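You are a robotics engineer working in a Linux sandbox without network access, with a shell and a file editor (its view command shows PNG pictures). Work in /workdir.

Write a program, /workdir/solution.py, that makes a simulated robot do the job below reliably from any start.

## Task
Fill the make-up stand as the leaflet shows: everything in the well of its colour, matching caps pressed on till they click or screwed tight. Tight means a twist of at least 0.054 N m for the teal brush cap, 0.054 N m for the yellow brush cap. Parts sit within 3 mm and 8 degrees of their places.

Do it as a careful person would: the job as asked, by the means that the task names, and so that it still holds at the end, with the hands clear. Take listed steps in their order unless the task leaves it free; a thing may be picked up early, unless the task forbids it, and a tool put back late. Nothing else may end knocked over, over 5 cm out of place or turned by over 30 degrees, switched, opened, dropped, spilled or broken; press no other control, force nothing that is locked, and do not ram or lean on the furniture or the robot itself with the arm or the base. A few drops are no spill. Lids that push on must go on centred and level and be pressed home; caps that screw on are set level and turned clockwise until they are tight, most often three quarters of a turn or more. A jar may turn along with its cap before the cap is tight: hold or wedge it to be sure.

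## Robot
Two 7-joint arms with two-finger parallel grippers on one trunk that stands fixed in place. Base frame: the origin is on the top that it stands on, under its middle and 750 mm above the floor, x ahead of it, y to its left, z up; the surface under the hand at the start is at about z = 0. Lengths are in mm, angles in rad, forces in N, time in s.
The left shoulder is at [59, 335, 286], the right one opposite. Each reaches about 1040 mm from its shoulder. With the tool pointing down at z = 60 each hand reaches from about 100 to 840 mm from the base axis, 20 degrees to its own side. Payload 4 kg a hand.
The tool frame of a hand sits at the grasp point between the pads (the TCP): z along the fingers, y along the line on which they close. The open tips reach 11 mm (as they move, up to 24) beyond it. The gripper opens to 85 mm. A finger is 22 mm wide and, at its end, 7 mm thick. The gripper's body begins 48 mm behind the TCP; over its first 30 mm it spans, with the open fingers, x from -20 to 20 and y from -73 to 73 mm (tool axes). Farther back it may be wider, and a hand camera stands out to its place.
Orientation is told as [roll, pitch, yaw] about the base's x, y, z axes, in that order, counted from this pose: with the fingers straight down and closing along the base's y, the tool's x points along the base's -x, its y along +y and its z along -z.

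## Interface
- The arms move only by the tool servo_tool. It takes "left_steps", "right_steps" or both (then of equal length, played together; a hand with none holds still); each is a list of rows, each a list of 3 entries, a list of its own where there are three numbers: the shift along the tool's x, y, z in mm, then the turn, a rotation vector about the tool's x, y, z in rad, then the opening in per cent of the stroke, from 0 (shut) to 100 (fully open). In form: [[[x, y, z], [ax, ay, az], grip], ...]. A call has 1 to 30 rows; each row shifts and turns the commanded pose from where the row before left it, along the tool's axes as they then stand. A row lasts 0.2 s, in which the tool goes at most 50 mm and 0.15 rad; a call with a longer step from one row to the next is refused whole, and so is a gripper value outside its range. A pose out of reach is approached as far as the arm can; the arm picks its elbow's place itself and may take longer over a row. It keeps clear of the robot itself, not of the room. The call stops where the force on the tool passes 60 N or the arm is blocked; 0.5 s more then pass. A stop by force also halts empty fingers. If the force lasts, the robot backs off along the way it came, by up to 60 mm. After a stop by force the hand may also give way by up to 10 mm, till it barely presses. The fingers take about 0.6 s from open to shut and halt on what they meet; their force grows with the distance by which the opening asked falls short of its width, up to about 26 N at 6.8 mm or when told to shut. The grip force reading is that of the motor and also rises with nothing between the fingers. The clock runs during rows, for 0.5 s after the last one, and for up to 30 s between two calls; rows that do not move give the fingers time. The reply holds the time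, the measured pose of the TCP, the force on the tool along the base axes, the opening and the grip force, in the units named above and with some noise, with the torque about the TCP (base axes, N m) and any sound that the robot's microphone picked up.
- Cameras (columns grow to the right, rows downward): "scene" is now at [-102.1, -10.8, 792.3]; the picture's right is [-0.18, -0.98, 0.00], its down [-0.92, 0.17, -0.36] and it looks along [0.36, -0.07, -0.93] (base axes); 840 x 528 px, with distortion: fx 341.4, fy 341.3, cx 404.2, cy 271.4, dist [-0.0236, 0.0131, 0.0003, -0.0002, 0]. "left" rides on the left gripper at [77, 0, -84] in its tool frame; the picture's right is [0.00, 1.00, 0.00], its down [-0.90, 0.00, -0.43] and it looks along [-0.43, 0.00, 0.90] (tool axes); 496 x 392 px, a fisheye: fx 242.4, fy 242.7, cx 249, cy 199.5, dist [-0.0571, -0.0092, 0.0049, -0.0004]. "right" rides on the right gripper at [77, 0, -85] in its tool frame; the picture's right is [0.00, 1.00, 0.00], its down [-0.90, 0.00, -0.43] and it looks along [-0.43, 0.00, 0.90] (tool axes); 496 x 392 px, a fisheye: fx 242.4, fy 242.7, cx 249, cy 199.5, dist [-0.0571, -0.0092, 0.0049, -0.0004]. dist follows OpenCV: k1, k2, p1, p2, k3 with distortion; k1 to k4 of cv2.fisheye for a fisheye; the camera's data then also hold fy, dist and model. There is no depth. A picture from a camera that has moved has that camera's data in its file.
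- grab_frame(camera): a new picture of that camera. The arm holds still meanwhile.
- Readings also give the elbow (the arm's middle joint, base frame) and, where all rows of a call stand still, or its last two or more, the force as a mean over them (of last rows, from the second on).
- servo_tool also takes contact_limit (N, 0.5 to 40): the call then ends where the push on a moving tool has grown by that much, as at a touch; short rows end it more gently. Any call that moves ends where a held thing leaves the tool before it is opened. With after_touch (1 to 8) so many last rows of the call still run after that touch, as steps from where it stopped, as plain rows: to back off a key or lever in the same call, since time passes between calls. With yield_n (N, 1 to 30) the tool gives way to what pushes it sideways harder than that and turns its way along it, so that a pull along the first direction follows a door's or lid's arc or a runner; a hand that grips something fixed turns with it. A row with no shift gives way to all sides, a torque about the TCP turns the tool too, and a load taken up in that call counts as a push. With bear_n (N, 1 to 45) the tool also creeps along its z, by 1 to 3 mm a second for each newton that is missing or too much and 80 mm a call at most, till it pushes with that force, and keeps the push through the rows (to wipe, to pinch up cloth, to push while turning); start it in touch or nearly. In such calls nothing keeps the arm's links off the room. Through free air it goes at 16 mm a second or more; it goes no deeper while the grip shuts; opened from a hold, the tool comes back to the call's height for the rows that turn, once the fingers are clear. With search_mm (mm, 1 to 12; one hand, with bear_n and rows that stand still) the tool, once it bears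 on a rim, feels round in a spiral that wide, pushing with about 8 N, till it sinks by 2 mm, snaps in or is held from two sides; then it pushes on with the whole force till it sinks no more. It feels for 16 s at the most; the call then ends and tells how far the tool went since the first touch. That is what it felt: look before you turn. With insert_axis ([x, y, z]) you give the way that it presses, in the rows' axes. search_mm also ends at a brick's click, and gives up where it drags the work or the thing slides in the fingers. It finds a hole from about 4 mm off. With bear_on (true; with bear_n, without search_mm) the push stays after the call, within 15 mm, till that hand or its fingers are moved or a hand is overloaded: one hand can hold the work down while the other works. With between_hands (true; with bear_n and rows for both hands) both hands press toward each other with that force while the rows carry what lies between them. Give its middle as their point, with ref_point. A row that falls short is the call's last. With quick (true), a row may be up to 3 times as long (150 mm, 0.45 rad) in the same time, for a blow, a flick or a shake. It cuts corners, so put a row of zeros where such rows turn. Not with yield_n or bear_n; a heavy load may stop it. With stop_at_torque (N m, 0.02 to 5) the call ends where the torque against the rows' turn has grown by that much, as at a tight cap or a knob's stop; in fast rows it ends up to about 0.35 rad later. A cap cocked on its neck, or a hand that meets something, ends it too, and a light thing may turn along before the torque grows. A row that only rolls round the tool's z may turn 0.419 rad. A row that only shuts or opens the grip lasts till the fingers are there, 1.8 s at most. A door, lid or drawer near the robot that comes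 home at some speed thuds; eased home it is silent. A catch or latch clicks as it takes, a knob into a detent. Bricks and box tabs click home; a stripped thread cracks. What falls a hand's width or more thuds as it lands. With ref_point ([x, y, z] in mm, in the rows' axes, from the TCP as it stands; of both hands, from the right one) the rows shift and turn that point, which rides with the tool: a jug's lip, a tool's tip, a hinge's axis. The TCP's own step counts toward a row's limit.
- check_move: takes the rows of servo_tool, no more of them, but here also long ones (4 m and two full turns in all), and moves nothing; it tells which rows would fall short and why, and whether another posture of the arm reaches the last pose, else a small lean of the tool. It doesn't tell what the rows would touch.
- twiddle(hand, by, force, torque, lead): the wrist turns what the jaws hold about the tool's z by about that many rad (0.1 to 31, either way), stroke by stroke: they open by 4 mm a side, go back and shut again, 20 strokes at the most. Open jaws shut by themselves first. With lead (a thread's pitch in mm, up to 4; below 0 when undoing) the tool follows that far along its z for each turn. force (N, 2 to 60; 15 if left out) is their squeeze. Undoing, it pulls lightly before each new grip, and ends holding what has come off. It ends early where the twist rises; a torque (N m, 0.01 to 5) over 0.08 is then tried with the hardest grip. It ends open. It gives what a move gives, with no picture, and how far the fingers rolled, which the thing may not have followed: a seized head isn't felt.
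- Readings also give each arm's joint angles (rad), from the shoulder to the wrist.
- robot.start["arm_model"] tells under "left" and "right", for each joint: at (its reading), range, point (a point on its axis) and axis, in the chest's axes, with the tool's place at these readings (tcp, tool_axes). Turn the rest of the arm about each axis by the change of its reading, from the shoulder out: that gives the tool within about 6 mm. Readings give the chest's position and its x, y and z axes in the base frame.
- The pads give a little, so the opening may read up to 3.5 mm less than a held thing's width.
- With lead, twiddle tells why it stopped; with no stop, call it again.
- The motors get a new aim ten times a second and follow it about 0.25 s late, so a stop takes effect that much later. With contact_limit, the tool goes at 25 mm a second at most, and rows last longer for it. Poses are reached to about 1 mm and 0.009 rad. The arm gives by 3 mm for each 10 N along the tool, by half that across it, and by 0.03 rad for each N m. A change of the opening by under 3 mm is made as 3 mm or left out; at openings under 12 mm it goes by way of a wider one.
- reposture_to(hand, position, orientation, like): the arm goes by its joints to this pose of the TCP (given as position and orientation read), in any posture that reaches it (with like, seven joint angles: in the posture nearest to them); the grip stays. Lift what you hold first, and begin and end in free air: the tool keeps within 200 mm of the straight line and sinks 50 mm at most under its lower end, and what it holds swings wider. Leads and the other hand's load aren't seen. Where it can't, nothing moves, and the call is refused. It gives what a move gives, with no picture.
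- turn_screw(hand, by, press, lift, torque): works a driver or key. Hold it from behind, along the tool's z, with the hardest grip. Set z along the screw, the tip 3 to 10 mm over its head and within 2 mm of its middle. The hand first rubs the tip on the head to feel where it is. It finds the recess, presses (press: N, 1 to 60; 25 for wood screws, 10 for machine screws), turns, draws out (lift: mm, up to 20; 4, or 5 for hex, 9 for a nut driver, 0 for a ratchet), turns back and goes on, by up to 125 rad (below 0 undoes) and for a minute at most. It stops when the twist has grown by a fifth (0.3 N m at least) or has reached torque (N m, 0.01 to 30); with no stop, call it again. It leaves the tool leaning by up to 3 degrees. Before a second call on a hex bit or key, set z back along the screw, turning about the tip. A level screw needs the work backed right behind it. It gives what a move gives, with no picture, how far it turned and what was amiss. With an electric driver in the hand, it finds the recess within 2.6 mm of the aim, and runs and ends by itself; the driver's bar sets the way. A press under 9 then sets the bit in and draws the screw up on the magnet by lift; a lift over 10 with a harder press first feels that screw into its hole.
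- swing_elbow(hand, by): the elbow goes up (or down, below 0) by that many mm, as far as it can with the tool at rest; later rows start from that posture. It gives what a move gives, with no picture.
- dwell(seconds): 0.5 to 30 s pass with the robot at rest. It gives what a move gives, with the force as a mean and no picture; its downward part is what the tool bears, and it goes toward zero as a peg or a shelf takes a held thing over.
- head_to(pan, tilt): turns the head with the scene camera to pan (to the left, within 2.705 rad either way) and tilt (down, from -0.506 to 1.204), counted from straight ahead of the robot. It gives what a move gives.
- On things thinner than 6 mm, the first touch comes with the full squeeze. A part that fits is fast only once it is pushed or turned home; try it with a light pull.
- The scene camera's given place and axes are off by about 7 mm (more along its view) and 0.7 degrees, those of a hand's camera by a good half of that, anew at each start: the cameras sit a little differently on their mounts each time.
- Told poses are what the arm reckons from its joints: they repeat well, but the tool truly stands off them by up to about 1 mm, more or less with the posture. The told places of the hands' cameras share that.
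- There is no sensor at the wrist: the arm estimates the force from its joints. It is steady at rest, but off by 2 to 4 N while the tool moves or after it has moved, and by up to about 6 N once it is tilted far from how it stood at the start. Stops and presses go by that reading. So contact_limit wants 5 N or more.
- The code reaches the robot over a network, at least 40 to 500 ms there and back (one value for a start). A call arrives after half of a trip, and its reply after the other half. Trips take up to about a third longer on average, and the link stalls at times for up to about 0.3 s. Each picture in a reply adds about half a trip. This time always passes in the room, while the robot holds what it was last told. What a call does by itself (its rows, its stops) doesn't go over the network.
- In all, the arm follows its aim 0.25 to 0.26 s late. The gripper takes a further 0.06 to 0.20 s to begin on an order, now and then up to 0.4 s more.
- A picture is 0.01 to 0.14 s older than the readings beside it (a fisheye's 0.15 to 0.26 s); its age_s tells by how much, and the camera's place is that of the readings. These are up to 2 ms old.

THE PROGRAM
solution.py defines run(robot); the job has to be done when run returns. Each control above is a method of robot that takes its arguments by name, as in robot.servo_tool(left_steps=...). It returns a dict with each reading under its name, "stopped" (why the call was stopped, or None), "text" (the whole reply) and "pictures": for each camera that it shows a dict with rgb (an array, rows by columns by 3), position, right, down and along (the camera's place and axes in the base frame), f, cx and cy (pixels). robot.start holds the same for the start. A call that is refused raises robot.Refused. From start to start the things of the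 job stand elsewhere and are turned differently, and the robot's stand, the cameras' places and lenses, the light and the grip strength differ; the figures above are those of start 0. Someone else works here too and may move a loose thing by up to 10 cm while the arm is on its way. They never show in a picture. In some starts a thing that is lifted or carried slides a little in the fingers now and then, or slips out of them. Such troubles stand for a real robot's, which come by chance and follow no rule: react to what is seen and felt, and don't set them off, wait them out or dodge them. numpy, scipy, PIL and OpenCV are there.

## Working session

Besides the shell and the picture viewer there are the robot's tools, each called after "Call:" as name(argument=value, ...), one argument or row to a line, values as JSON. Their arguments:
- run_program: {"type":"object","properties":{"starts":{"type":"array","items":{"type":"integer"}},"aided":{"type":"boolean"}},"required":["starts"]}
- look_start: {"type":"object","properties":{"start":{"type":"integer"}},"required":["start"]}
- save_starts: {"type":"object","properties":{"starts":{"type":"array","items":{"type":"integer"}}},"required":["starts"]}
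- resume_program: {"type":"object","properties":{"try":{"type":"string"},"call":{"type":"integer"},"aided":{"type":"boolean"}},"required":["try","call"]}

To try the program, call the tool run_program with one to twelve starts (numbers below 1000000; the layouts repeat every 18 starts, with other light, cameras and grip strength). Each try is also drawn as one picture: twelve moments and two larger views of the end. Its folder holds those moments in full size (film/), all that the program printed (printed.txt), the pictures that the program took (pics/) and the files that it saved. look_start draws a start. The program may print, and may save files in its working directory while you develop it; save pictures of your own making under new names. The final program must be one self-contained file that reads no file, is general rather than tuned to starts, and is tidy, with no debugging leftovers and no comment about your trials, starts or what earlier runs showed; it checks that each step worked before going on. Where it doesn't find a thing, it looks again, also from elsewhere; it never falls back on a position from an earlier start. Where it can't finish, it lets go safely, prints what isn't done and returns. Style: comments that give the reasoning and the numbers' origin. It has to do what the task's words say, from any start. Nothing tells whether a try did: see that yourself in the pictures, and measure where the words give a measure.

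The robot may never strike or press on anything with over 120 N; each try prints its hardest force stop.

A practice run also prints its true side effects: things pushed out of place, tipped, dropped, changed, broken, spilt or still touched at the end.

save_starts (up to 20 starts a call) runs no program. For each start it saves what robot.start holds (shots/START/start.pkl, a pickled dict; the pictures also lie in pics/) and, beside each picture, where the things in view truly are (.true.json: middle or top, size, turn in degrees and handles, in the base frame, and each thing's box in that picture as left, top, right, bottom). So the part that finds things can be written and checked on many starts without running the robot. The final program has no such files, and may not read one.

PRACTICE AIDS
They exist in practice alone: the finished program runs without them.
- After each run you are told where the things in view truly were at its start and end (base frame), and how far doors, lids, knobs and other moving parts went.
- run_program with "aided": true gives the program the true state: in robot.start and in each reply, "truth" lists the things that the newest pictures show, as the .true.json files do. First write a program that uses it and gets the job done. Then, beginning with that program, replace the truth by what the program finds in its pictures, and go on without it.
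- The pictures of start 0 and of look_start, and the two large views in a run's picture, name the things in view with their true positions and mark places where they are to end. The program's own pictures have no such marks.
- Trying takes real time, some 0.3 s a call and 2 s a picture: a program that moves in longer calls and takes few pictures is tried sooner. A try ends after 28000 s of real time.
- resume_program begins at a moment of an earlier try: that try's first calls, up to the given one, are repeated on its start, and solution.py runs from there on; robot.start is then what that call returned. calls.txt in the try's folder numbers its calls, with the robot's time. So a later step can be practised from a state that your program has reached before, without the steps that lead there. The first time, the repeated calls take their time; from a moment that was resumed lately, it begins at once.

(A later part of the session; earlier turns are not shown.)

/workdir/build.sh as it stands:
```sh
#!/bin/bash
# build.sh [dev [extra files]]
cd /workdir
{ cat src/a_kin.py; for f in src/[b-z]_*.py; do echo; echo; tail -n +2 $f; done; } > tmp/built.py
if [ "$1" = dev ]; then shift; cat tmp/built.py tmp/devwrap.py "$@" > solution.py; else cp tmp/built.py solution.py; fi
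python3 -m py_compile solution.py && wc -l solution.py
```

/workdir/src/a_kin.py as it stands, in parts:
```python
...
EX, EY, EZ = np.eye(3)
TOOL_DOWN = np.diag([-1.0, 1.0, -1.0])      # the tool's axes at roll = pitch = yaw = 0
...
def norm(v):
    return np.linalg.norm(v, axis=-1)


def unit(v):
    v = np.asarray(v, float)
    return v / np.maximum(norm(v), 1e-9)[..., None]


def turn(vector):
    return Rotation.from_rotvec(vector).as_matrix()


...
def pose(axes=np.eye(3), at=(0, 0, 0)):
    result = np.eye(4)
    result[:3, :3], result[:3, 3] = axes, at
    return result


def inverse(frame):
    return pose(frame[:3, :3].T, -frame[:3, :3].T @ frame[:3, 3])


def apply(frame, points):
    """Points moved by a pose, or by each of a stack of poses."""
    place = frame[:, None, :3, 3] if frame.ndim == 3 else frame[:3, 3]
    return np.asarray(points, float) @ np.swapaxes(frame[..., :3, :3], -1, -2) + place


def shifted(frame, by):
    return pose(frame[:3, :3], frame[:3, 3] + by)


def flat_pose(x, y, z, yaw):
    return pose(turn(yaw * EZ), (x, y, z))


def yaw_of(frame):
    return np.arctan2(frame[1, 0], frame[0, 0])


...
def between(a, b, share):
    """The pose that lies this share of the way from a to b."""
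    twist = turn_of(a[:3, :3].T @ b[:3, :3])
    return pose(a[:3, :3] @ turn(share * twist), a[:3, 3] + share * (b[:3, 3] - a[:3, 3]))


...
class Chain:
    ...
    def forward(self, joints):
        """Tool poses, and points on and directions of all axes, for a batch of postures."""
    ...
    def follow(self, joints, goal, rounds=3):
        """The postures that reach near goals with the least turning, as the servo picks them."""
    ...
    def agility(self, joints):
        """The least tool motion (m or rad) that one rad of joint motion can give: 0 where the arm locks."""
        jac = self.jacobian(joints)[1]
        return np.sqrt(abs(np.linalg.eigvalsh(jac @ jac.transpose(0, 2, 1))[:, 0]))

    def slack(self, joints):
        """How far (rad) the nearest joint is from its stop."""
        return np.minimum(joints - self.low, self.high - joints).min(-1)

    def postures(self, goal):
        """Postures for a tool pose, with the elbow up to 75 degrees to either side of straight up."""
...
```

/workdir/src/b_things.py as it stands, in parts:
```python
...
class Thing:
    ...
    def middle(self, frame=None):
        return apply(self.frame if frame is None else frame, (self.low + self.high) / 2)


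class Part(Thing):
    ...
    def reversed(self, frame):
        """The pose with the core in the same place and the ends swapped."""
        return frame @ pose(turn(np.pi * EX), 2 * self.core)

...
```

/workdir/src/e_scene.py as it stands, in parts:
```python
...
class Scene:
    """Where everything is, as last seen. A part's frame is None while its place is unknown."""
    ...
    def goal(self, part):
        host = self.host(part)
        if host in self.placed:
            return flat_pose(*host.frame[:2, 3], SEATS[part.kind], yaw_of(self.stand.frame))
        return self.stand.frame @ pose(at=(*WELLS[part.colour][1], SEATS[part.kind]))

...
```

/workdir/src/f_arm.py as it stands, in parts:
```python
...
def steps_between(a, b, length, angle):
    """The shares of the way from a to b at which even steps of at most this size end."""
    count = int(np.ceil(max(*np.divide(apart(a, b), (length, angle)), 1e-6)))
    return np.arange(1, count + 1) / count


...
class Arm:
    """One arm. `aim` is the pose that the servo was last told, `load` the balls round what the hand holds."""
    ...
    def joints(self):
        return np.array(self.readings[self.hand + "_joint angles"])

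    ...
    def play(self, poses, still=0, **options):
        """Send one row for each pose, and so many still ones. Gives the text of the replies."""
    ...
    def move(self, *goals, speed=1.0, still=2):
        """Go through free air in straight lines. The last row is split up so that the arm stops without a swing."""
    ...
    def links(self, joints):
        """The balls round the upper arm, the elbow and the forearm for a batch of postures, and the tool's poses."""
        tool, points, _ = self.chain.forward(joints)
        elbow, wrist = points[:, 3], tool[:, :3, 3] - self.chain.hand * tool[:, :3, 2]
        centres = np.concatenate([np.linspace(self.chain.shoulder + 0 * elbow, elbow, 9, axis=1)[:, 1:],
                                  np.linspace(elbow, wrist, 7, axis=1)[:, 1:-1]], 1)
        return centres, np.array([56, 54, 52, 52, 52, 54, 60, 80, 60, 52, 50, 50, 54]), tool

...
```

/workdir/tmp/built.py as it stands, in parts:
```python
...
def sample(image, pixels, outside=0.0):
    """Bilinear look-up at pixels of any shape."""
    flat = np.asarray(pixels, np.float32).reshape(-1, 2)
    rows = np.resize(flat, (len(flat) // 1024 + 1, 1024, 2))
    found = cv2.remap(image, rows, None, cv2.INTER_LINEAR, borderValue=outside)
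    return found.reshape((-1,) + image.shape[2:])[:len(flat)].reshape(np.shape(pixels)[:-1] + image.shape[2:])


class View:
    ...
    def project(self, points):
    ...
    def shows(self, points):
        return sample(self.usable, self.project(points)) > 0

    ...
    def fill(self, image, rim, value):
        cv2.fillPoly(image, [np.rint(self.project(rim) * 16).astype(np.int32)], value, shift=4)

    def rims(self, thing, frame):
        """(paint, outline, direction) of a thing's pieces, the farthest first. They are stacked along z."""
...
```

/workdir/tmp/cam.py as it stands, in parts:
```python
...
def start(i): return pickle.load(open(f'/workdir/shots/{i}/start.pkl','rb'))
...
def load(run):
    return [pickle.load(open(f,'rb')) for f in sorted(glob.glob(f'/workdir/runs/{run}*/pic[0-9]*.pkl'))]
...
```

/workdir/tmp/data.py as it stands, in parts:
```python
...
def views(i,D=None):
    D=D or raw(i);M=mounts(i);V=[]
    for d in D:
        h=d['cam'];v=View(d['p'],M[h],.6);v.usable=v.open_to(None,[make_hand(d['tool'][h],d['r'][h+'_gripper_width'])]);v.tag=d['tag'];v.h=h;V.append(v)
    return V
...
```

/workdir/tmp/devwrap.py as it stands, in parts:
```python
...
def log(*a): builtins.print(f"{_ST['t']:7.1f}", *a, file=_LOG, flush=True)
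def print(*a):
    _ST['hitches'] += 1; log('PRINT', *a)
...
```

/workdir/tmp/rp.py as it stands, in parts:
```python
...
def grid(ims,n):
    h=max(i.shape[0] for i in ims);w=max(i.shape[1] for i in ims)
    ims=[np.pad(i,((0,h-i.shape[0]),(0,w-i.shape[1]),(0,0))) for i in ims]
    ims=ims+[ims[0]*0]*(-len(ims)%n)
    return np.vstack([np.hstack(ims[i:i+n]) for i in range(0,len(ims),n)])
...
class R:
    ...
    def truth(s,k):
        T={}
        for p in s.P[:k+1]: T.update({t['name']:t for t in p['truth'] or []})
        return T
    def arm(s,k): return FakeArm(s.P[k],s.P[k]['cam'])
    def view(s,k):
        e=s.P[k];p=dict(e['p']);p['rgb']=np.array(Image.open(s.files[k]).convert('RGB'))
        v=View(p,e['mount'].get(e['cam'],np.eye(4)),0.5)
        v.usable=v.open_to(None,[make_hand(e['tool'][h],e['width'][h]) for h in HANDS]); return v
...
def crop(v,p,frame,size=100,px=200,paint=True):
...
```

```bash
cd /workdir/tmp && cat > u4.py <<'EOF'
from rp import *
import time
def outline(view,thing,frame,mask):
    covered=1-mask;out=[]
    for paint, rim, direction in reversed(view.rims(thing, frame)):
        pixels = view.project(rim)
        along = unit(view.project(rim + 0.1 * direction) - pixels)
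        normal = along[:, ::-1] * (1, -1)
        free = sample(covered, pixels[:, None] + normal[:, None] * [[-2], [0], [1]], 1).max(1) == 0
        view.fill(covered, rim, 1)
        out.append((rim[free],normal[free]))
    return [np.vstack(c) for c in zip(*out)]
def est(arm,part,held,view):
    tool=arm.tool
    pts,nrm=outline(view,part,tool@held,cv2.erode(view.usable,np.ones((3,3),np.uint8)));pts=apply(inverse(tool),pts)
    im=cv2.GaussianBlur(np.sqrt(np.maximum(view.rgb,0)+0.05),(0,0),0.7)
    gx,gy=cv2.Sobel(im,-1,1,0,scale=1/8),cv2.Sobel(im,-1,0,1,scale=1/8)
    c=part.middle(held);sight=unit((c-apply(inverse(tool),view.frame[:3,3]))*(1,0,1));across=np.cross(EY,sight)
    G=np.array(list(product(np.arange(-8,8.1,1),np.arange(-8,8.1,.4),np.radians(np.arange(-6,7,3)))))
    rot=np.array([turn(a*EY) for a in G[:5,2]]);rot=np.tile(rot,(len(G)//5,1,1))
    P=(pts-c)@rot.transpose(0,2,1)+c+(G[:,:1]*sight+G[:,1:2]*across)[:,None]
    px=view.project(apply(tool,P));a,b=sample(gx,px),sample(gy,px)
    n=norm(a*nrm[:,:1]+b*nrm[:,1:]);t=norm(a*nrm[:,1:]-b*nrm[:,:1])
    v=np.maximum(n-t,0);S=(v/(v+0.04)).mean(1)
    S2=S-0.001*(abs(G[:,0])+abs(G[:,1])+abs(G[:,2])*57*1.5)
    k=np.argmax(S2);near=(abs(G[:,0])<=2)&(abs(G[:,1])<=.81)&(G[:,2]==0)
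    return G[k]*(1,1,57.3),S[k],S[near].max(),sight,across
if __name__=='__main__':
  for n in sys.argv[1:]:
    r=R(n);groups=[]
    for k,e in enumerate(r.P):
        if e['held'] is not None:
            if e['who'][-1]=='take': groups.append([])
            if e['who'][-1] in('take','look_holding'): groups[-1].append(k)
    for g in groups:
        e=r.P[g[0]];p=Part(*e['part'].split(' ',1));held=e['held']
        if len(g)<4: continue
        s=f"{g[0]} {e['part'][:16]} {round(np.degrees(np.arctan2(held[0,2],-held[2,2])))}"
        for k in g:
            f=r.P[k];t={x['name']:x for x in f['truth']}.get(e['part']);T=(apply(inverse(f['tool'][f['cam']]),t['centre']) if t else np.full(3,np.nan))-p.middle(held)
            t0=time.time();x,a,b,si,ac=est(r.arm(k),p,held,r.view(k))
            s+=f" | {x[0]:.0f},{x[1]:.1f},{x[2]:.0f} ({T@si:.0f},{T@ac:.1f}) {100*a:.0f}/{100*b:.0f}"
        print(s)
  print(time.time()-t0)
EOF
python3 u4.py 014_start10 014_start8
```

```text
16 teal nail polish -12 | 2,0.0,0 (-1,0.3) 61/61 | 1,0.4,0 (-1,0.5) 71/71 | 1,0.0,0 (-2,0.3) 62/62 | 1,0.4,0 (-1,0.8) 58/58
25 yellow nail poli -12 | 3,0.0,0 (-1,0.3) 51/50 | 3,0.0,0 (-1,0.7) 67/67 | 3,0.0,0 (-1,0.6) 57/56 | 2,0.0,0 (-1,0.3) 60/60
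64 yellow brush cap -55 | 0,0.0,0 (0,0.4) 59/59 | 2,0.0,3 (-0,0.6) 61/61 | 5,0.8,3 (-1,1.3) 65/64 | 4,1.2,6 (-0,0.5) 66/62 | 5,1.2,0 (1,1.0) 70/65
74 teal brush cap -35 | 0,-1.2,0 (-0,-0.5) 60/59 | 2,-0.8,0 (-1,0.3) 71/71 | 8,0.0,3 (0,0.5) 73/67 | 6,0.0,3 (0,-0.1) 63/58 | 8,0.0,3 (-0,-0.2) 67/62
86 teal brush cap -55 | 3,0.0,3 (-1,0.1) 45/43 | 4,-0.4,0 (-1,0.3) 59/57 | 4,0.0,0 (-1,0.4) 52/51 | 4,0.0,0 (-0,0.3) 51/49
92 teal brush cap 55 | -6,0.8,3 (-1,1.0) 64/63 | 0,0.4,0 (-1,0.8) 65/65 | 8,1.2,3 (4,0.9) 71/43 | 4,-3.2,-6 (4,0.5) 63/51 | 8,1.2,3 (4,0.7) 59/43
102 red lipstick -114 | -1,-0.8,0 (1,-1.1) 53/53 | 0,-1.6,-3 (1,-0.6) 55/54 | 1,-0.4,0 (1,-0.1) 43/43 | 1,-0.4,0 (0,-0.2) 45/45
121 red lipstick 55 | 8,-1.2,-3 (-1,-0.2) 52/49 | -1,-0.4,0 (-0,0.1) 54/54 | -1,-2.4,0 (-0,-1.2) 56/40 | 0,-4.0,-6 (0,-0.6) 56/34 | -2,-2.4,0 (-1,-0.1) 58/41
169 orange lipstick 12 | 5,0.4,3 (-0,0.4) 50/49 | 1,0.0,0 (-0,0.3) 54/54 | 0,0.0,0 (-0,-0.3) 58/58 | 8,0.0,3 (-0,0.3) 60/57
181 pink lipstick 0 | 3,-0.4,3 (-0,0.4) 52/49 | 3,-0.4,3 (-0,0.0) 61/59 | 5,-0.4,3 (0,-0.2) 64/62 | 3,0.0,3 (-0,0.3) 55/50
243 red lipstick cap 55 | 8,0.0,-3 (-3,0.7) 63/61 | 2,-0.8,0 (-3,0.4) 71/71 | 0,-1.2,0 (-4,0.7) 69/69 | 2,0.4,3 (-4,0.6) 63/55 | -4,0.0,6 (-3,0.9) 65/59 | 4,-2.4,0 (-4,-1.7) 65/35
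251 pink lipstick ca 24 | 8,0.0,3 (-0,0.1) 67/65 | 2,-1.2,0 (-2,-1.2) 68/67 | 3,-1.2,0 (-2,-1.3) 59/56 | 3,-0.8,0 (-1,-1.5) 61/61
268 orange lipstick  0 | 3,0.4,0 (-0,0.3) 66/65 | 4,0.0,0 (-1,0.4) 72/68 | 3,0.4,0 (-1,-0.0) 60/59 | 4,0.4,0 (-0,0.2) 66/64
275 red lipstick cap 0 | 3,0.4,0 (-0,0.2) 68/68 | 4,-0.4,0 (-0,-0.5) 75/71 | 3,0.0,0 (-0,0.4) 87/86 | 2,0.0,-3 (0,-0.2) 69/65
493 blue blusher bru -55 | -4,-0.4,6 (1,-0.2) 37/35 | -2,-2.8,-6 (1,-2.7) 69/56 | -2,-2.8,-6 (1,-2.8) 69/55 | -2,-2.8,-6 (1,-3.0) 68/55 | -2,-2.8,-6 (1,-3.1) 66/53
16 teal nail polish 24 | 1,0.0,0 (-1,0.1) 72/72 | 1,-0.4,0 (-1,-0.7) 72/72 | -1,-0.4,0 (-1,-0.3) 73/73 | 0,-0.4,0 (-1,-0.4) 72/72
23 yellow nail poli 0 | 1,0.0,0 (-0,-0.5) 54/54 | 2,0.0,0 (-0,-0.7) 66/66 | 3,0.4,0 (-0,0.1) 62/61 | 0,0.4,0 (1,-0.4) 64/64
51 teal brush cap 55 | 8,0.4,-3 (-2,1.0) 61/58 | 5,0.8,0 (-3,0.7) 75/74 | 0,0.0,3 (-2,1.8) 67/65 | 3,0.0,0 (-2,1.6) 59/58
67 yellow brush cap 55 | 0,0.0,0 (-2,0.1) 59/59 | 4,0.0,0 (-2,0.6) 70/69 | 1,2.0,0 (-2,2.0) 71/59 | 2,2.4,0 (-2,1.9) 62/43
76 pink lipstick 0 | 3,0.0,3 (0,-0.6) 60/59 | 5,0.4,3 (1,-0.8) 59/57 | 0,0.0,0 (0,-0.3) 58/58 | 4,0.4,3 (1,0.0) 62/59
83 red lipstick 12 | 0,0.0,0 (-0,0.1) 58/58 | 1,-0.4,0 (1,-0.5) 65/65 | -1,0.0,0 (0,-0.1) 66/66 | -1,0.0,0 (-0,0.0) 66/66
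90 purple lipstick -12 | 1,-0.4,0 (-0,-0.1) 67/67 | -1,-0.4,0 (0,-0.9) 63/63 | 0,0.0,0 (1,-0.7) 63/63 | 0,0.0,0 (0,-0.4) 62/62 | -1,0.0,0 (0,-0.9) 62/62
98 orange lipstick -12 | 0,-0.4,0 (-0,-0.3) 65/65 | -1,-0.4,0 (-0,-0.5) 69/69 | -1,-0.4,0 (-1,-1.0) 65/65 | -1,0.0,0 (-1,-0.2) 63/63
105 pink lipstick ca 12 | 3,0.0,0 (0,-1.4) 65/64 | -3,0.4,-3 (1,-1.0) 36/34 | 4,0.0,0 (0,-1.0) 66/65 | 0,0.0,-3 (0,-1.4) 59/56
112 red lipstick cap 0 | 3,0.4,0 (0,-1.1) 67/67 | 1,-0.4,-3 (0,-1.4) 61/60 | 4,0.4,0 (0,-1.3) 82/81 | 5,-0.4,0 (-0,-1.8) 71/68
0.13894891738891602
```

```bash
cd /workdir/tmp && cat > u5.py <<'EOF'
from rp import *
for n in sys.argv[1:]:
    r=R(n);groups=[]
    for k,e in enumerate(r.P):
        if e['held'] is not None:
            if e['who'][-1]=='take': groups.append([])
            if e['who'][-1] in('take','look_holding'): groups[-1].append(k)
    for g in groups:
        e=r.P[g[0]];p=Part(*e['part'].split(' ',1));held=e['held'];lean=round(np.degrees(np.arctan2(held[0,2],-held[2,2])))
        if abs(lean)<30: continue
        s=f"{g[0]} {e['part'][:16]} {lean}"
        for k in g:
            f=r.P[k];t={x['name']:x for x in f['truth']}.get(e['part']);F=f['tool'][f['cam']]@held
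            if t:
                d=apply(inverse(F),t['centre'])-p.middle(np.eye(4))
                s+=f" | {d[0]:.1f},{d[2]:.1f} {np.degrees(np.arccos(F[2,2])):.0f}/{t['tilt']} w{f['width'][f['cam']]}"
        print(s)
EOF
python3 u5.py 014_start10 014_start8
```

```text
38 teal brush cap 55 | 1.0,0.4 92/93 w19.5 | 0.9,-0.2 92/93 w19.5 | 0.1,0.3 92/93 w19.5
43 teal brush cap -35 | 0.7,-0.6 92/93 w20.4 | 0.2,-0.2 92/93 w20.4
51 teal brush cap -35 | 0.1,0.7 92/92 w20.4 | 0.1,0.2 92/92 w20.4
59 yellow brush cap 114 | -0.2,0.6 92/92 w19.9 | -0.4,1.0 92/92 w19.9 | -0.6,1.2 92/92 w19.9
64 yellow brush cap -55 | -0.2,-0.4 92/92 w19.5 | 0.4,-0.6 92/92 w19.5 | 0.6,-1.3 0/1 w19.5 | 0.5,-0.5 0/1 w19.1 | -1.2,-1.0 1/6 w19.1
74 teal brush cap -35 | 0.1,0.5 92/92 w19.9 | 0.6,-0.1 92/92 w19.9 | -0.1,-0.6 0/1 w19.9 | -0.1,0.0 1/2 w19.9 | 0.3,0.4 2/1 w19.9
86 teal brush cap -55 | 1.0,-0.1 92/93 w19.9 | 0.7,-0.3 92/93 w19.9 | 1.3,-0.4 92/94 w19.9 | 0.3,-0.3 92/94 w19.9
92 teal brush cap 55 | -0.5,1.6 92/92 w19.5 | -0.3,1.5 92/92 w19.5 | -2.3,-3.9 0/3 w18.5 | -1.8,-3.9 3/0 w18.5 | -2.1,-4.0 0/3 w18.5
102 red lipstick -114 | 0.7,1.1 90/90 w19.1 | 0.3,0.9 90/90 w19.1 | -0.2,0.6 90/90 w19.1 | -0.0,0.5 90/90 w19.1
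116 red lipstick 55 | 0.5,0.8 90/90 w18.9 | 0.1,0.9 90/90 w18.9 | 0.6,0.2 90/90 w18.9
121 red lipstick 55 | 0.6,0.9 90/90 w18.9 | 0.0,0.4 90/90 w18.9 | 1.3,-0.0 0/0 w18.9 | 0.5,-0.2 0/1 w18.9 | 0.3,0.6 5/5 w18.9
229 red lipstick cap -70 | 1.3,0.6 90/90 w19.9 | 2.0,0.6 90/90 w19.9 | 1.5,0.1 90/90 w19.9
234 red lipstick cap 45 | 1.1,1.2 90/90 w20.4 | 1.0,0.9 90/90 w20.4 | 2.3,1.3 91/92 w19.9
243 red lipstick cap 55 | 0.2,3.1 90/90 w19.5 | 0.7,3.4 90/90 w19.5 | 0.5,3.7 0/0 w19.5 | 0.6,3.6 0/0 w19.5 | 0.2,3.2 3/3 w19.5 | 3.0,3.4 4/6 w19.5
481 blue blusher bru 55 | -1.8,-0.2 0/0 w14.7 | -1.2,-0.7 0/0 w14.7
493 blue blusher bru -55 | -0.7,0.3 0/0 w15.1 | -0.6,2.8 0/0 w14.7 | -0.8,2.9 1/1 w14.7 | -1.1,3.1 1/1 w14.7 | -0.4,3.1 0/1 w14.7
30 teal brush cap -90 | 0.0,0.5 92/92 w18.8 | -0.2,1.0 92/92 w18.8
38 teal brush cap -90 | -0.1,1.0 92/92 w18.8 | 0.4,1.7 92/92 w18.8
46 teal brush cap 102 | 0.2,1.3 92/92 w18.8 | 0.8,1.6 92/92 w18.8 | 0.1,2.0 92/92 w18.8
51 teal brush cap 55 | -0.3,2.2 92/92 w19.9 | 0.3,2.9 92/92 w19.9 | -1.1,2.1 0/1 w19.6 | -0.9,2.1 0/1 w19.6
62 yellow brush cap 126 | 6.5,-0.2 88/105 w19.9 | 6.7,-0.2 88/105 w19.9 | 7.1,-0.6 90/107 w19.9
67 yellow brush cap 55 | 0.7,2.4 92/93 w20.3 | 0.2,2.2 92/93 w20.3 | -1.0,3.0 0/1 w19.6 | -1.1,2.5 0/2 w19.6
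```

```bash
cd /workdir/tmp && cat data.py | head -40; python3 - <<'EOF'
import json,glob,collections
C=collections.defaultdict(list)
for i in range(18):
    T={}
    for f in glob.glob(f'/workdir/shots/{i}/pics/*.true.json'):
        d=json.load(open(f));d=d if isinstance(d,list) else d.get('things',d)
        for t in d: T[t['name']]=t
    for n,t in T.items():
        if 'tilt' in t and n.split(' ',1)[-1] in('nail polish','brush cap','lipstick','lipstick cap','blusher brush'): C[n.split(' ',1)[1]].append((int(round(t['tilt']/10)*10),i))
for k,v in C.items(): print(k,collections.Counter(a for a,b in v))
print([b for a,b in C['lipstick cap'] if a>20])
EOF
```

```text
import sys,time,os;sys.path.insert(0,'/workdir/src')
from c_view import *
import cam,pickle
np.set_printoptions(precision=2,suppress=True,linewidth=170)
RUNS={i:('005' if i in(3,5,14,15) else '006')+f'_start{i}/' for i in range(18) if i not in (9,10)}
def raw(i):
    import glob
    return [pickle.load(open(f,'rb')) for f in sorted(glob.glob(f'/workdir/runs/{RUNS[i]}pic[0-9]*.pkl'))]
def truth(D): return {t['name']:t for d in D for t in d['truth']}
def mounts(i): return pickle.load(open('/workdir/tmp/mounts.pkl','rb'))[i]
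from d_find import *
def views(i,D=None):
    D=D or raw(i);M=mounts(i);V=[]
    for d in D:
        h=d['cam'];v=View(d['p'],M[h],.6);v.usable=v.open_to(None,[make_hand(d['tool'][h],d['r'][h+'_gripper_width'])]);v.tag=d['tag'];v.h=h;V.append(v)
    return V
def ori(r,p,y): return Rotation.from_euler('xyz',[r,p,y]).as_matrix()@TOOL_DOWN
def first(i):
    s=cam.start(i);V=[]
    H=[make_hand(pose(ori(*s[h+'_orientation']),s[h+'_position']),85) for h in HANDS]
    for c,p in s['pictures'].items():
        v=View(p,np.eye(4),6);v.usable=v.open_to(None,H);V.append(v)
    return V
lipstick Counter({0: 55, 90: 17})
nail polish Counter({0: 27, 90: 8, 20: 1})
blusher brush Counter({0: 18})
lipstick cap Counter({0: 51, 90: 20, 40: 1})
brush cap Counter({90: 32, 70: 1, 100: 1, 110: 1, 60: 1})
[0, 0, 1, 1, 2, 3, 3, 3, 4, 4, 5, 6, 7, 9, 10, 11, 11, 12, 13, 14, 17]
```

```bash
cd /workdir/tmp && cat > u6.py <<'EOF'
from rp import *
import data
ims=[]
for i in (0,1,3,4,11):
    V=data.views(i);F=pickle.load(open(f'found{i}.pkl','rb'))['parts']
    for n,f in F.items():
        if 'lipstick cap' in n and abs(f[2,2])<.9:
            p=Part(*n.split(' ',1))
            ims+=[crop(v,p,f,75,150,True)[:150] for v in V if v.h=='right' and v.tag=='board']
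r=R('014_start10')
for k,e in enumerate(r.P):
    f=e['parts']['red lipstick cap'][0]
    if f is not None and abs(f[2,2])<.5 and e['cam']=='right':
        p=Part('red','lipstick cap')
        if norm(np.array(e['p']['position'])-p.middle(f))<260:
            v=r.view(k)
            if v.shows(p.middle(f)): ims.append(crop(v,p,f,75,150)[:150])
cv2.imwrite('o.png',grid(ims[:54],9))
EOF
python3 u6.py
```

```text
(no output)
```

View /workdir/tmp/o.png

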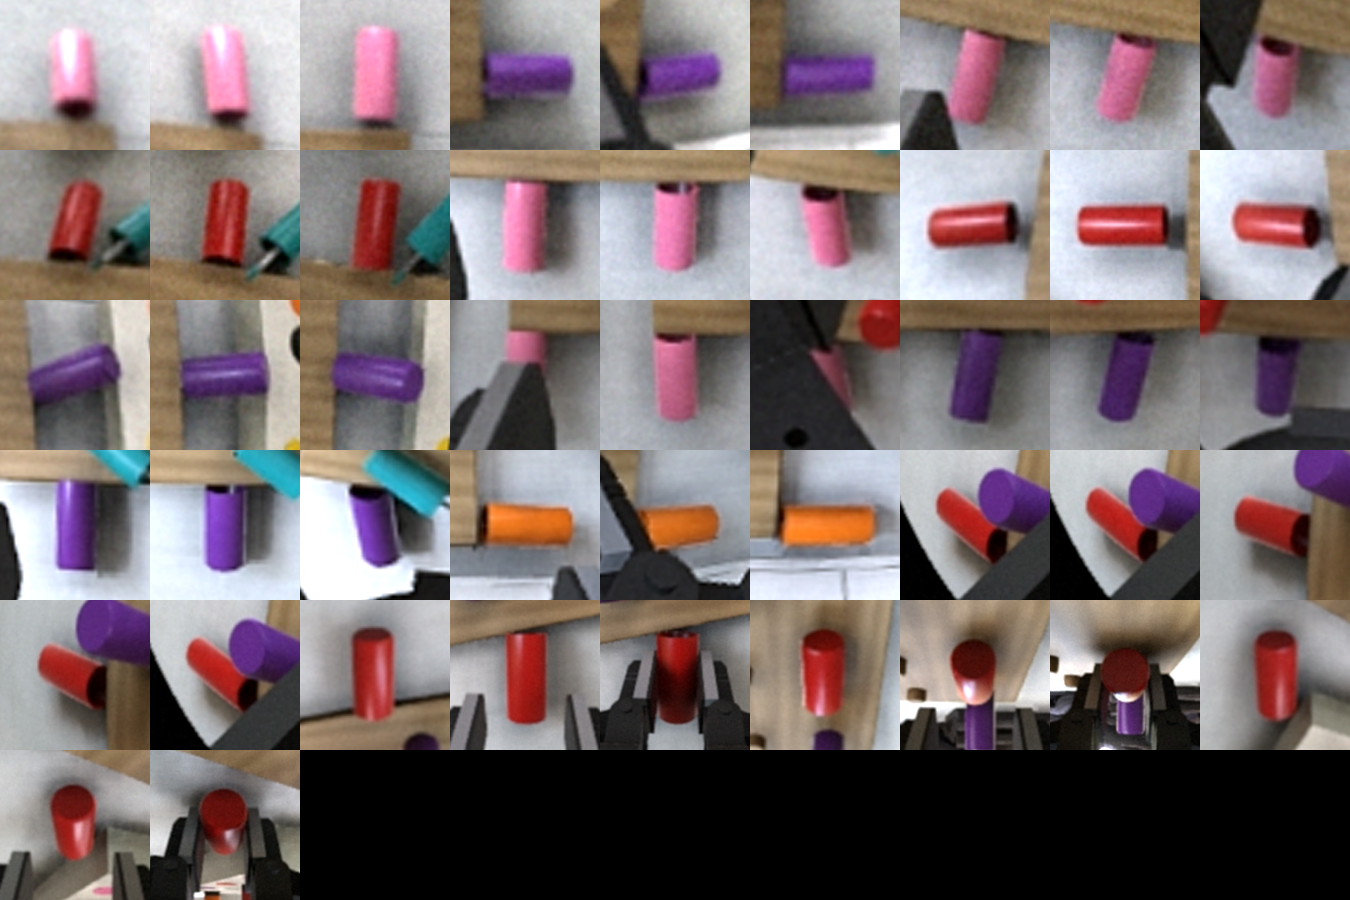

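```bash
cd /workdir/tmp && cat > u7.py <<'EOF'
from rp import *
for n in sys.argv[1:]:
    r=R(n);last={}
    for k,e in enumerate(r.P):
        for t in e['truth']:
            if t['name'] in e['parts'] or 'centre' not in t: continue
            c=np.array(t['centre']+[t.get('yaw',0)])
            if t['name'] in last and abs(c-last[t['name']][0]).max()>2.5: print(n,t['name'],last[t['name']][1],'->',e['t'],c-last[t['name']][0])
            last[t['name']]=c,e['t']
EOF
python3 u7.py 014_start10 014_start8
```

```text
014_start10 make-up stand leaflet 1116.6 -> 1130.2 [19.  2.  0.  5.]
014_start10 trolley castor 2427.3 -> 2524.7 [30.  2.  0.  0.]
014_start10 trolley castor 2524.7 -> 2555.6 [  4. -51.   0.   0.]
014_start10 trolley castor 2566.2 -> 2569.5 [ 0. 48. 18.  0.]
014_start10 trolley castor 2569.5 -> 2600.0 [ -6. -33. -18.   0.]
014_start10 trolley castor 2611.1 -> 2614.5 [ 7. 34. 22.  0.]
014_start10 trolley castor 2614.5 -> 2644.3 [ -1. -38. -22.   0.]
014_start10 trolley castor 2654.8 -> 2658.1 [26. 39.  4.  0.]
014_start10 trolley castor 2658.1 -> 2693.3 [  0. -12.  -4.   0.]
014_start10 trolley castor 2700.2 -> 2703.4 [ 1. 13.  4.  0.]
014_start10 trolley castor 2703.4 -> 2737.3 [  0. -11.  -4.   0.]
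014_start10 trolley castor 2790.2 -> 2793.6 [ 0. 11.  2.  0.]
014_start10 trolley castor 2793.6 -> 2828.7 [  0. -11.  -2.   0.]
014_start10 trolley castor 2835.3 -> 2838.5 [-1. 10.  0.  0.]
014_start10 trolley castor 2838.5 -> 2873.9 [ 0. -5.  0.  0.]
014_start10 trolley castor 2880.5 -> 2883.9 [0. 7. 2. 0.]
014_start10 trolley castor 2883.9 -> 2918.8 [ 0. -9. -2.  0.]
014_start10 trolley castor 2925.6 -> 2928.9 [0. 6. 4. 0.]
014_start10 trolley castor 2928.9 -> 2964.1 [  0. -13.  -4.   0.]
014_start10 trolley castor 2970.7 -> 2974.3 [ 0. 15.  5.  0.]
014_start10 trolley castor 2974.3 -> 3009.8 [  1. -14.  -5.   0.]
014_start10 trolley castor 3016.4 -> 3019.7 [-1. 15.  5.  0.]
014_start10 trolley castor 3019.7 -> 3539.7 [  0. -15.  -5.   0.]
014_start10 make-up stand parts board 3549.9 -> 3579.9 [ -2. -17.   0.  -5.]
014_start10 trolley castor 3549.9 -> 3579.9 [ 20. -94.   0.   0.]
014_start10 trolley castor 3592.4 -> 3595.8 [-13.  73.   0.   0.]
014_start10 trolley castor 3595.8 -> 3631.5 [  5. -33.   0.   0.]
014_start10 trolley castor 3638.1 -> 3641.4 [-4. 32.  0.  0.]
014_start10 trolley castor 3641.4 -> 3680.6 [  4. -32.   0.   0.]
014_start10 trolley castor 3717.8 -> 3758.5 [122. -71.   0.   0.]
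014_start10 trolley castor 3769.7 -> 3901.6 [-147.   99.    0.    0.]
014_start10 trolley castor 3912.6 -> 3930.9 [147. -99.   0.   0.]
014_start10 trolley wheel 1046.4 -> 3930.9 [ 195. -137.    0.    0.]
014_start10 trolley castor 3934.2 -> 3937.5 [-37.  54.   0.   0.]
014_start10 trolley castor 3937.5 -> 3940.9 [-50.  23.   0.   0.]
014_start10 trolley wheel 3934.2 -> 3947.7 [-79.  76.   0.   0.]
014_start8 cream trolley 33.2 -> 339.8 [ 3. -1.  0.  0.]
```

```bash
cd /workdir/runs/014_start10 && grep 'leant' log.txt | cut -c1-170 | head -8; grep leant ../014_start8/log.txt | cut -c1-170; awk '$1>=1112 && $1<=1132' log.txt | grep -v ' pic ' | cut -c1-200; awk '$1>=2495 && $1<=2530' log.txt | grep -v ' pic ' | cut -c1-170; cat pics/093_left.json | head -c 600
```

```text
 2524.7 #1066 l look_round.move 7 [385.9 209.4 220.1] F [-0.1  0.4  2.8] w 0.0 the left forearm leant on something, up to 4 N
 2528.6 #1068 l travel.follow_route.reposture 0 [ 290.5 -202.2  562.4] F [-0.7 -0.4  2. ] w 0.0 the left upper arm leant on something, up to 6 N miss 0.02
 2569.5 #1088 l look_round.move 7 [385.9 209.4 221.3] F [0.5 0.7 2.4] w 0.0 the left forearm leant on something, up to 20 N
 2573.6 #1090 l travel.follow_route.reposture 0 [368.2 279.2 455.6] F [-1.4  0.1  1.4] w 0.0 the left forearm leant on something, up to 13 N miss 0.04
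 2614.5 #1110 l look_round.move 7 [385.4 210.6 220.5] F [0.6 0.9 2.1] w 0.0 the left forearm leant on something, up to 24 N
 2618.7 #1112 l travel.follow_route.reposture 0 [366.3 279.9 454.7] F [-0.7 -0.9  1.7] w 0.0 the left forearm leant on something, up to 35 N miss 0.03
 2658.1 #1132 l look_round.move 7 [385.5 210.  219.8] F [ 0.2 -0.5  3.3] w 0.0 the left forearm leant on something, up to 21 N
 2662.3 #1134 l travel.follow_route.reposture 0 [367.3 280.1 453.8] F [-0.5  0.7  2.5] w 0.0 the left forearm leant on something, up to 7 N miss 0.04
 1113.3 #400 l look_round.move 7 [379.4  -9.4 220.2] F [0.1 1.2 2.3] w 0.0
 1116.6 #402 l look_round.move 7 [379.7  -9.5 219.8] F [1.1 1.1 2.5] w 0.0
 1116.6 FOUND blue blusher brush [385.7 209.7  65.1] z[0.0, 0.0, 1.0] err [ 0.7 -0.3  0.1] tilt 0/0
 1116.6 PLAN 0.3s red lipstick [356.5  83.9   9.5] z[-0.5, -0.87, 0.0] left (55, 0) 0.8 31.0 -> None
 1123.6 #404 l follow_route.reposture.reposture 0 [ 589.1 -174.9  234.7] F [-2.  -0.7  1.1] w 0.0 miss 0.04
 1128.6 #405 l follow_route.reposture.reposture 0 [341.5  59.1 173. ] F [-1.1  0.1  1.2] w 0.0 miss 0.01
 1130.2 #406 l follow_route.move 4 [342.4  58.4 173. ] F [-1.1  0.2  1.3] w 30.9
 1130.2 refit red lipstick [-3.7  0.2  0. ] 1.1deg err [-0.2  0.1 -0.5] tilt 90/90
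 2497.4 #1054 l travel.follow_route.reposture 0 [ 261.2 -289.6  288.3] F [-1.  -0.2  1.5] w 32.3 miss 0.02
 2501.6 #1055 l travel.follow_route.reposture 0 [352.9 177.8 169.7] F [-1.6 -0.5  0.5] w 32.3 miss 0.03
 2503.3 #1056 l follow_route.move 4 [353.  177.5 169.6] F [-1.7 -0.6  0.3] w 26.5
 2503.3 LOSE blue blusher brush
 2503.3 PRINT blusher brush: the blue blusher brush is not where it was
 2508.6 #1058 l follow_route.reposture.reposture 0 [494.6 -30.3 205.1] F [-1.6 -0.7  2.6] w 26.5 miss 0.07
 2513.1 #1059 l follow_route.reposture.reposture 0 [385.8 210.2 219.7] F [ 0.3 -0.5  2.3] w 26.5 miss 0.01
 2514.7 #1060 l follow_route.move 4 [385.9 210.  219.6] F [ 0.4 -0.3  2.4] w 0.0
 2518.0 #1062 l look_round.move 7 [385.5 209.7 219.8] F [-0.9  0.1  3.3] w 0.0
 2521.4 #1064 l look_round.move 7 [386.  209.2 220.4] F [-1.3  0.4  2.5] w 0.0
 2524.7 #1066 l look_round.move 7 [385.9 209.4 220.1] F [-0.1  0.4  2.8] w 0.0 the left forearm leant on something, up to 4 N
 2524.7 stand moved 1.2 err [-0.5  1.2  0.1] tilt 0/0
 2524.7 FOUND blue blusher brush None 
 2528.6 #1068 l travel.follow_route.reposture 0 [ 290.5 -202.2  562.4] F [-0.7 -0.4  2. ] w 0.0 the left upper arm leant on something, up to 6 N miss 0.02
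{"position": [369.0, 170.0, 123.1], "right": [-0.9934, 0.1147, -0.0014], "down": [0.0903, 0.7898, 0.6066], "along": [0.0708, 0.6025, -0.795], "f": 242.4, "cx": 249.0, "cy": 199.5, "fy": 242.7, "dist": [-0.0571, -0.0092, 0.0049, -0.0004], "model": "fisheye", "age_s": 0.201}
```

```bash
cd /workdir/runs/014_start10 && ls film; cd ../../tmp; python3 - <<'EOF'
from rp import *
r=R('014_start10')
T=r.truth(200)
for n,t in T.items():
    if 'trolley' in n or 'leaflet' in n: print(n,{k:v for k,v in t.items() if k!='name'})
EOF
```

```text
00_0s.png
01_90s.png
02_153s.png
03_310s.png
04_685s.png
05_1086s.png
06_1340s.png
07_1831s.png
08_2502s.png
09_3246s.png
10_3600s.png
11_4014s.png
make-up stand leaflet {'centre': [576.0, 15.0, 133.0], 'size': [420.0, 193.0, 265.0], 'yaw': -85.0, 'tilt': 0, 'foot_top_z': [0.0, 265.0]}
trolley castor {'centre': [307.0, 433.0, 28.0], 'moves': 'turns', 'axis': [0.0, 0.0, 1.0], 'pivot': [311.0, 433.0, 0.0], 'now': 0.0, 'shut_open': [0.0, 360.0]}
trolley wheel {'centre': [302.0, 433.0, 15.0], 'moves': 'turns', 'axis': [0.0, -1.0, 0.0], 'pivot': [302.0, 433.0, 15.0], 'now': 0.0, 'shut_open': [0.0, 360.0]}
```

```bash
cd /workdir && cat > tmp/e4.py <<'EOF'


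def run(robot):
    rd = dict(robot.start); sc = Scene(); arm = Arm(robot, rd, sc, 'right'); rec = []
    real = robot.servo_tool
    class Rb:
        Refused = robot.Refused
        def servo_tool(s, **k):
            q0, a0, t0 = arm.joints, arm.tool, rd['time']; r = real(**k); rec.append(('servo', q0, a0, k['right_steps'], r['right_joint angles'], r['right_elbow'], r['time'] - t0, r['text'])); return r
    arm.robot = Rb()
    def rep(goal, like):
        q0, t0 = arm.joints, rd['time']
        try: r = robot.reposture_to(hand='right', position=goal[:3, 3].tolist(), like=like.tolist(), orientation=Rotation.from_matrix(goal[:3, :3] @ TOOL_DOWN).as_euler("xyz").tolist())
        except robot.Refused as e: rec.append(('refused', q0, like)); return
        rd.update(r); arm.aim = arm.tool; rec.append(('rep', q0, goal, like, r['right_joint angles'], r['right_elbow'], r['time'] - t0, r['text']))
    def sw(by):
        q0, t0 = arm.joints, rd['time']
        try: r = robot.swing_elbow(hand='right', by=by)
        except robot.Refused as e: rec.append(('refused', q0, str(e))); return
        rd.update(r); rec.append(('swing', q0, arm.tool, by, r['right_joint angles'], r['right_elbow'], r['time'] - t0, r['text']))
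    def pick(goal, y):
        Q = arm.chain.postures(goal); e = arm.chain.forward(Q)[1][:, 3, 1]
        return Q[np.argmin(abs(e - y) / 20 + abs(Q - arm.joints)[:, :6].max(1))]
    base = flat_pose(385, -210, 270, 0) @ pose(TOOL_DOWN)
    arm.move(base)
    rep(base, pick(base, -130))
    s = -np.sign(arm.joints[6]) * arm.chain.signs[6]
    for d in (1, 1, 1, -1, -1, -1, 1): arm.move(arm.aim @ pose(turn(s * d * 1.52 * EZ)))
    arm.play([], still=20)
    for by in (-30, 20, 200, 50, -20, -20, 200): sw(by)
    rep(arm.aim, pick(arm.aim, -130))
    home = arm.aim
    for d, t in (((0, 150, 0), (0, 0, 0)), ((-150, 0, 0), (0, .7, 0)), ((0, -100, 0), (.7, 0, 0)), ((-50, 100, 0), (0, -.7, 0)), ((-100, -50, 0), (-.6, 0, 0))):
        arm.move(pose(turn(t) @ home[:3, :3], home[:3, 3] + d)); arm.move(home)
    for y in (-250, -400, -130): rep(arm.aim, pick(arm.aim, y))
    pickle.dump((rec, robot.start['arm_model'], rd['chest axes'], rd['chest position']), open('rec.pkl', 'wb'))
EOF
./build.sh dev tmp/e4.py
```

```text
2162 solution.py
```

Call:
run_program(
  starts=[9],
)

```text
start 9: the program ran to its end; ended at 96 s after 31 calls; force stops 0; side effects: none; picture: runs/015_start9/film.png
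truly, at the start (base frame, mm): make-up stand middle [267.0, 1.0, 15.0], turned -74.0 degrees; pink lipstick middle [378.0, 162.0, 44.0], turned 96.0 degrees; red lipstick middle [271.0, 198.0, 44.0], turned -61.0 degrees; purple lipstick middle [386.0, 258.0, 44.0], turned 104.0 degrees; orange lipstick middle [315.0, 162.0, 44.0], turned 134.0 degrees; teal nail polish middle [379.0, 315.0, 33.0], turned 47.0 degrees; yellow nail polish middle [203.0, 238.0, 33.0], turned 121.0 degrees; blue blusher brush middle [385.0, 210.0, 65.0], turned 90.0 degrees; pink lipstick cap middle [343.0, -163.0, 30.0], turned -155.0 degrees; red lipstick cap middle [303.0, -258.0, 30.0], turned -42.0 degrees; purple lipstick cap middle [261.0, -346.0, 30.0], turned -170.0 degrees; orange lipstick cap middle [172.0, -199.0, 10.0], turned -87.0 degrees; teal brush cap middle [172.0, -269.0, 10.0], turned 179.0 degrees; yellow brush cap middle [392.0, -243.0, 18.0], turned -127.0 degrees; make-up stand leaflet middle [547.0, -64.0, 133.0], turned -96.0 degrees; make-up stand parts board middle [310.0, 240.0, 16.0], turned -90.0 degrees
truly, at the end (base frame, mm): make-up stand middle [267.0, 1.0, 15.0], turned -74.0 degrees; pink lipstick middle [378.0, 162.0, 44.0], turned 96.0 degrees; red lipstick middle [271.0, 198.0, 44.0], turned -61.0 degrees; purple lipstick middle [386.0, 258.0, 44.0], turned 104.0 degrees; orange lipstick middle [315.0, 162.0, 44.0], turned 134.0 degrees; teal nail polish middle [379.0, 315.0, 33.0], turned 47.0 degrees; yellow nail polish middle [203.0, 238.0, 33.0], turned 121.0 degrees; blue blusher brush middle [385.0, 210.0, 65.0], turned 90.0 degrees; pink lipstick cap middle [343.0, -163.0, 30.0], turned -155.0 degrees; red lipstick cap middle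 [303.0, -258.0, 30.0], turned -42.0 degrees; purple lipstick cap middle [261.0, -346.0, 30.0], turned -170.0 degrees; orange lipstick cap middle [172.0, -199.0, 10.0], turned -87.0 degrees; teal brush cap middle [172.0, -269.0, 10.0], turned 179.0 degrees; yellow brush cap middle [392.0, -243.0, 18.0], turned -127.0 degrees; make-up stand fittings board middle [310.0, -260.0, 17.0], turned -90.0 degrees; make-up stand leaflet middle [547.0, -64.0, 133.0], turned -96.0 degrees
```

```bash
cd /workdir/tmp; cat > u8.py <<'EOF'
from rp import *
rec,M,ax,cp=pickle.load(open('../runs/015_start9/rec.pkl','rb'))
ch=Chain(M['right'],pose(np.array(ax).T,cp))
el=lambda q:ch.forward(np.array(q))[1][0,3].round(0)
for e in rec:
    x=[l for l in e[-1].split('\n') if not l.startswith(('left_','right_','time','chest','head','left j','right j','hardest','stops so'))] if isinstance(e[-1],str) else ''
    if e[0]=='servo':
        q=e[1];a=ch.forward(q)[0][0]
        for s,t,g in e[3]:
            for _ in range(1): a=a@pose(turn(t),s);q=ch.follow(q,a)[0]
        print('servo',len(e[3]),np.array(e[4]),'err',(q-e[4]).round(2),el(e[4]),el(q)-el(e[4]),x)
    elif e[0]=='rep': print('rep',np.array(e[4]),'miss',abs(e[3]-e[4]).max().round(2),el(e[4]),e[5],round(e[6],1),x)
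    elif e[0]=='swing': print('swing',e[3],np.array(e[4]),el(e[4]),round(e[6],1),x)
    else: print(e)
EOF
python3 u8.py
```

```text
servo 5 [-0.61  0.37 -1.26  1.81  0.37  1.24  2.38] err [ 0.01  0.    0.   -0.    0.    0.   -0.  ] [ 174. -421.  681.] [ 1.  0. -1.] []
rep [-1.77 -0.6  -1.48  1.81 -0.61  1.42 -2.73] miss 0.07 [ 98. -89. 629.] [99.1, -89.0, 629.0] 15.8 []
servo 7 [-1.91 -0.3  -1.94  1.81 -0.3   1.23 -1.57] err [ 0.02 -0.01  0.03  0.   -0.01  0.    0.02] [  90. -203.  686.] [-1.  6. -2.] []
servo 7 [-2.15 -0.21 -2.31  1.82 -0.16  1.19 -0.21] err [ 0.01  0.    0.01  0.   -0.01  0.    0.01] [  96. -245.  697.] [0. 0. 0.] []
servo 7 [-2.35 -0.17 -2.55  1.82 -0.1   1.18  1.25] err [ 0.01 -0.    0.01 -0.   -0.    0.   -0.  ] [ 100. -265.  700.] [1. 1. 0.] []
servo 7 [-1.78 -0.64 -1.44  1.81 -0.64  1.45  0.36] err [-0.4   0.44 -0.9   0.01  0.49 -0.26 -0.57] [103. -77. 620.] [  -7. -172.   77.] []
servo 7 [-1.88 -0.95 -1.14  1.81 -0.85  1.76 -0.85] err [-0.02 -0.03  0.02 -0.   -0.02  0.03  0.02] [158.   2. 525.] [ 7.  4. -9.] []
servo 7 [-2.01 -1.16 -0.93  1.82 -0.96  2.01 -2.17] err [-0.06 -0.07  0.08  0.   -0.03  0.1   0.08] [219.  24. 448.] [ 26.  -1. -29.] []
servo 7 [-1.79 -0.44 -1.67  1.81 -0.46  1.31 -1.38] err [-0.05 -0.42  0.45  0.   -0.34  0.35  0.45] [  89. -146.  663.] [  49.  131. -109.] []
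servo 20 [-1.79 -0.44 -1.67  1.81 -0.46  1.31 -1.38] err [ 0.  0.  0.  0.  0. -0. -0.] [  89. -146.  663.] [0. 0. 0.] []
swing -30 [-1.78 -0.6  -1.48  1.81 -0.61  1.42 -1.21] [ 99. -90. 630.] 1.6 []
swing 20 [-1.78 -0.52 -1.57  1.81 -0.54  1.37 -1.29] [  93. -116.  647.] 1.4 []
swing 200 [-2.73 -0.14 -2.99  1.84 -0.03  1.17 -1.87] [ 107. -290.  702.] 3.8 ['right hand out of reach, approached as far as the arm can: row 1']
swing 50 [-2.73 -0.14 -2.99  1.84 -0.03  1.17 -1.87] [ 107. -290.  702.] 1.3 ['right hand out of reach, approached as far as the arm can: row 1']
swing -20 [-1.92 -0.29 -1.98  1.81 -0.28  1.23 -1.59] [  90. -208.  687.] 3.1 []
swing -20 [-1.81 -0.41 -1.72  1.81 -0.42  1.29 -1.43] [  88. -158.  669.] 1.7 []
swing 200 [-2.09 -0.22 -2.21  1.82 -0.19  1.2  -1.69] [  94. -238.  695.] 2.1 ['right hand out of reach, approached as far as the arm can: row 1']
rep [-1.8  -0.39 -1.74  1.81 -0.41  1.28 -1.45] miss 0.06 [  86. -164.  672.] [86.1, -164.0, 672.0] 2.3 []
servo 7 [-1.7  -0.58 -1.84  1.59 -0.56  1.4  -1.72] err [-0.  0. -0.  0.  0. -0. -0.] [ 76. -94. 634.] [ 0. -1.  0.] []
servo 7 [-1.8  -0.4  -1.74  1.81 -0.41  1.28 -1.44] err [ 0.  0.  0.  0.  0. -0. -0.] [  87. -163.  671.] [-1.  0.  0.] []
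servo 8 [-2.09 -0.57 -1.95  1.82 -0.36  1.82 -1.3 ] err [-0.    0.01 -0.01  0.    0.   -0.01 -0.01] [ 162. -121.  637.] [-1. -3.  2.] []
servo 8 [-1.81 -0.4  -1.74  1.81 -0.41  1.29 -1.44] err [ 0.01 -0.01  0.02  0.   -0.01  0.    0.01] [  88. -162.  671.] [ 0.  3. -2.] []
servo 8 [-2.91 -0.46 -2.03  1.9  -0.8   1.7  -0.49] err [-0.01  0.   -0.01 -0.    0.01 -0.   -0.01] [ 245. -271.  659.] [ 0. -2.  1.] []
servo 8 [-1.81 -0.39 -1.75  1.81 -0.4   1.28 -1.45] err [ 0.01 -0.    0.01  0.    0.   -0.   -0.  ] [  87. -167.  673.] [-1.  0.  0.] []
servo 8 [-0.7  -0.73 -1.17  2.26 -0.53  0.6  -1.85] err [ 0.03  0.04 -0.02 -0.    0.09 -0.03 -0.09] [-163. -155.  596.] [  6. -14.  13.] []
servo 8 [-1.8  -0.39 -1.75  1.82 -0.4   1.27 -1.46] err [-0.03  0.04 -0.07 -0.    0.04 -0.02 -0.05] [  86. -167.  673.] [  0. -15.   6.] []
servo 8 [-1.31 -0.66 -1.51  1.97 -0.07  1.32 -1.75] err [ 0.    0.01 -0.01  0.    0.01 -0.   -0.02] [-18. -77. 613.] [ 1. -5.  4.] []
servo 8 [-1.81 -0.39 -1.75  1.81 -0.4   1.28 -1.45] err [ 0.    0.01 -0.01  0.    0.01 -0.01 -0.01] [  87. -166.  672.] [-1. -3.  2.] []
rep [-1.92 -0.29 -1.97  1.81 -0.28  1.23 -1.59] miss 0.13 [  89. -207.  687.] [89.1, -207.9, 688.1] 1.6 []
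rep [-0.44  0.24 -0.96  1.82  0.21  1.19 -2.21] miss 0.09 [ 144. -378.  695.] [143.8, -378.0, 694.9] 4.9 []
rep [-1.77 -0.57 -1.51  1.81 -0.58  1.4  -1.25] miss 0.05 [ 96. -99. 636.] [96.0, -99.3, 635.9] 4.5 []
```

```bash
cd /workdir && python3 - <<'EOF'
s=open('tmp/e4.py').read()
a=s.index("    base = flat_pose"); b=s.index("    pickle.dump")
s=s[:a]+'''    rng = np.random.default_rng(int(abs(rd['right_position'][0]) * 10))
    L = Arm(robot, rd, sc, 'left'); L.move(shifted(L.aim, (260, 300, 330) - L.aim[:3, 3]))
    def ok(q):
        c = arm.links(q)[0]
        return arm.chain.slack(q).min() > .06 and arm.chain.agility(q).min() > .035 and c[:, 7, 2].min() > 420 and c[:, :, 1].max() < -20
    def sim(goal):
        q = arm.joints[None]; out = []
        for s in steps_between(arm.aim, goal, 40, .15): q = arm.chain.follow(q, between(arm.aim, goal, s)); out.append(q[0])
        return np.array(out)
    n = 0
    for trial in range(3000):
        if rd['time'] > 230: break
        kind = rng.integers(5)
        if kind == 0:
            if n < 5: continue
            Q = arm.chain.postures(arm.aim); Q = [q for q in Q if ok(q[None]) and abs(q - arm.joints).max() < 1.3]
            if Q: rep(arm.aim, Q[rng.integers(len(Q))]); n = 0
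            continue
        if kind in (1, 2): goal = arm.aim @ pose(turn(rng.uniform(-2.5, 2.5) * EZ))
        elif kind == 3: goal = shifted(arm.aim, rng.uniform(-40, 40, 3))
        else: goal = pose(turn(np.append(rng.uniform(-.6, .6, 2), 0)) @ turn((yaw_of(arm.aim @ pose(TOOL_DOWN)) + rng.uniform(-1.5, 1.5)) * EZ) @ TOOL_DOWN, rng.uniform((200, -340, 270), (430, -80, 330)))
        p = goal[:3, 3]
        if p[2] < 260 or p[2] > 360 or p[0] > 450 or p[1] < -360 or goal[2, 2] > -.6 or not ok(sim(goal)): continue
        try: arm.move(goal, speed=1.0 if kind != 3 else .3, still=1)
        except Hitch as h: log(h)
        n += 1
'''+s[b:]
open('tmp/e5.py','w').write(s)
EOF
./build.sh dev tmp/e5.py
```

```text
2176 solution.py
```

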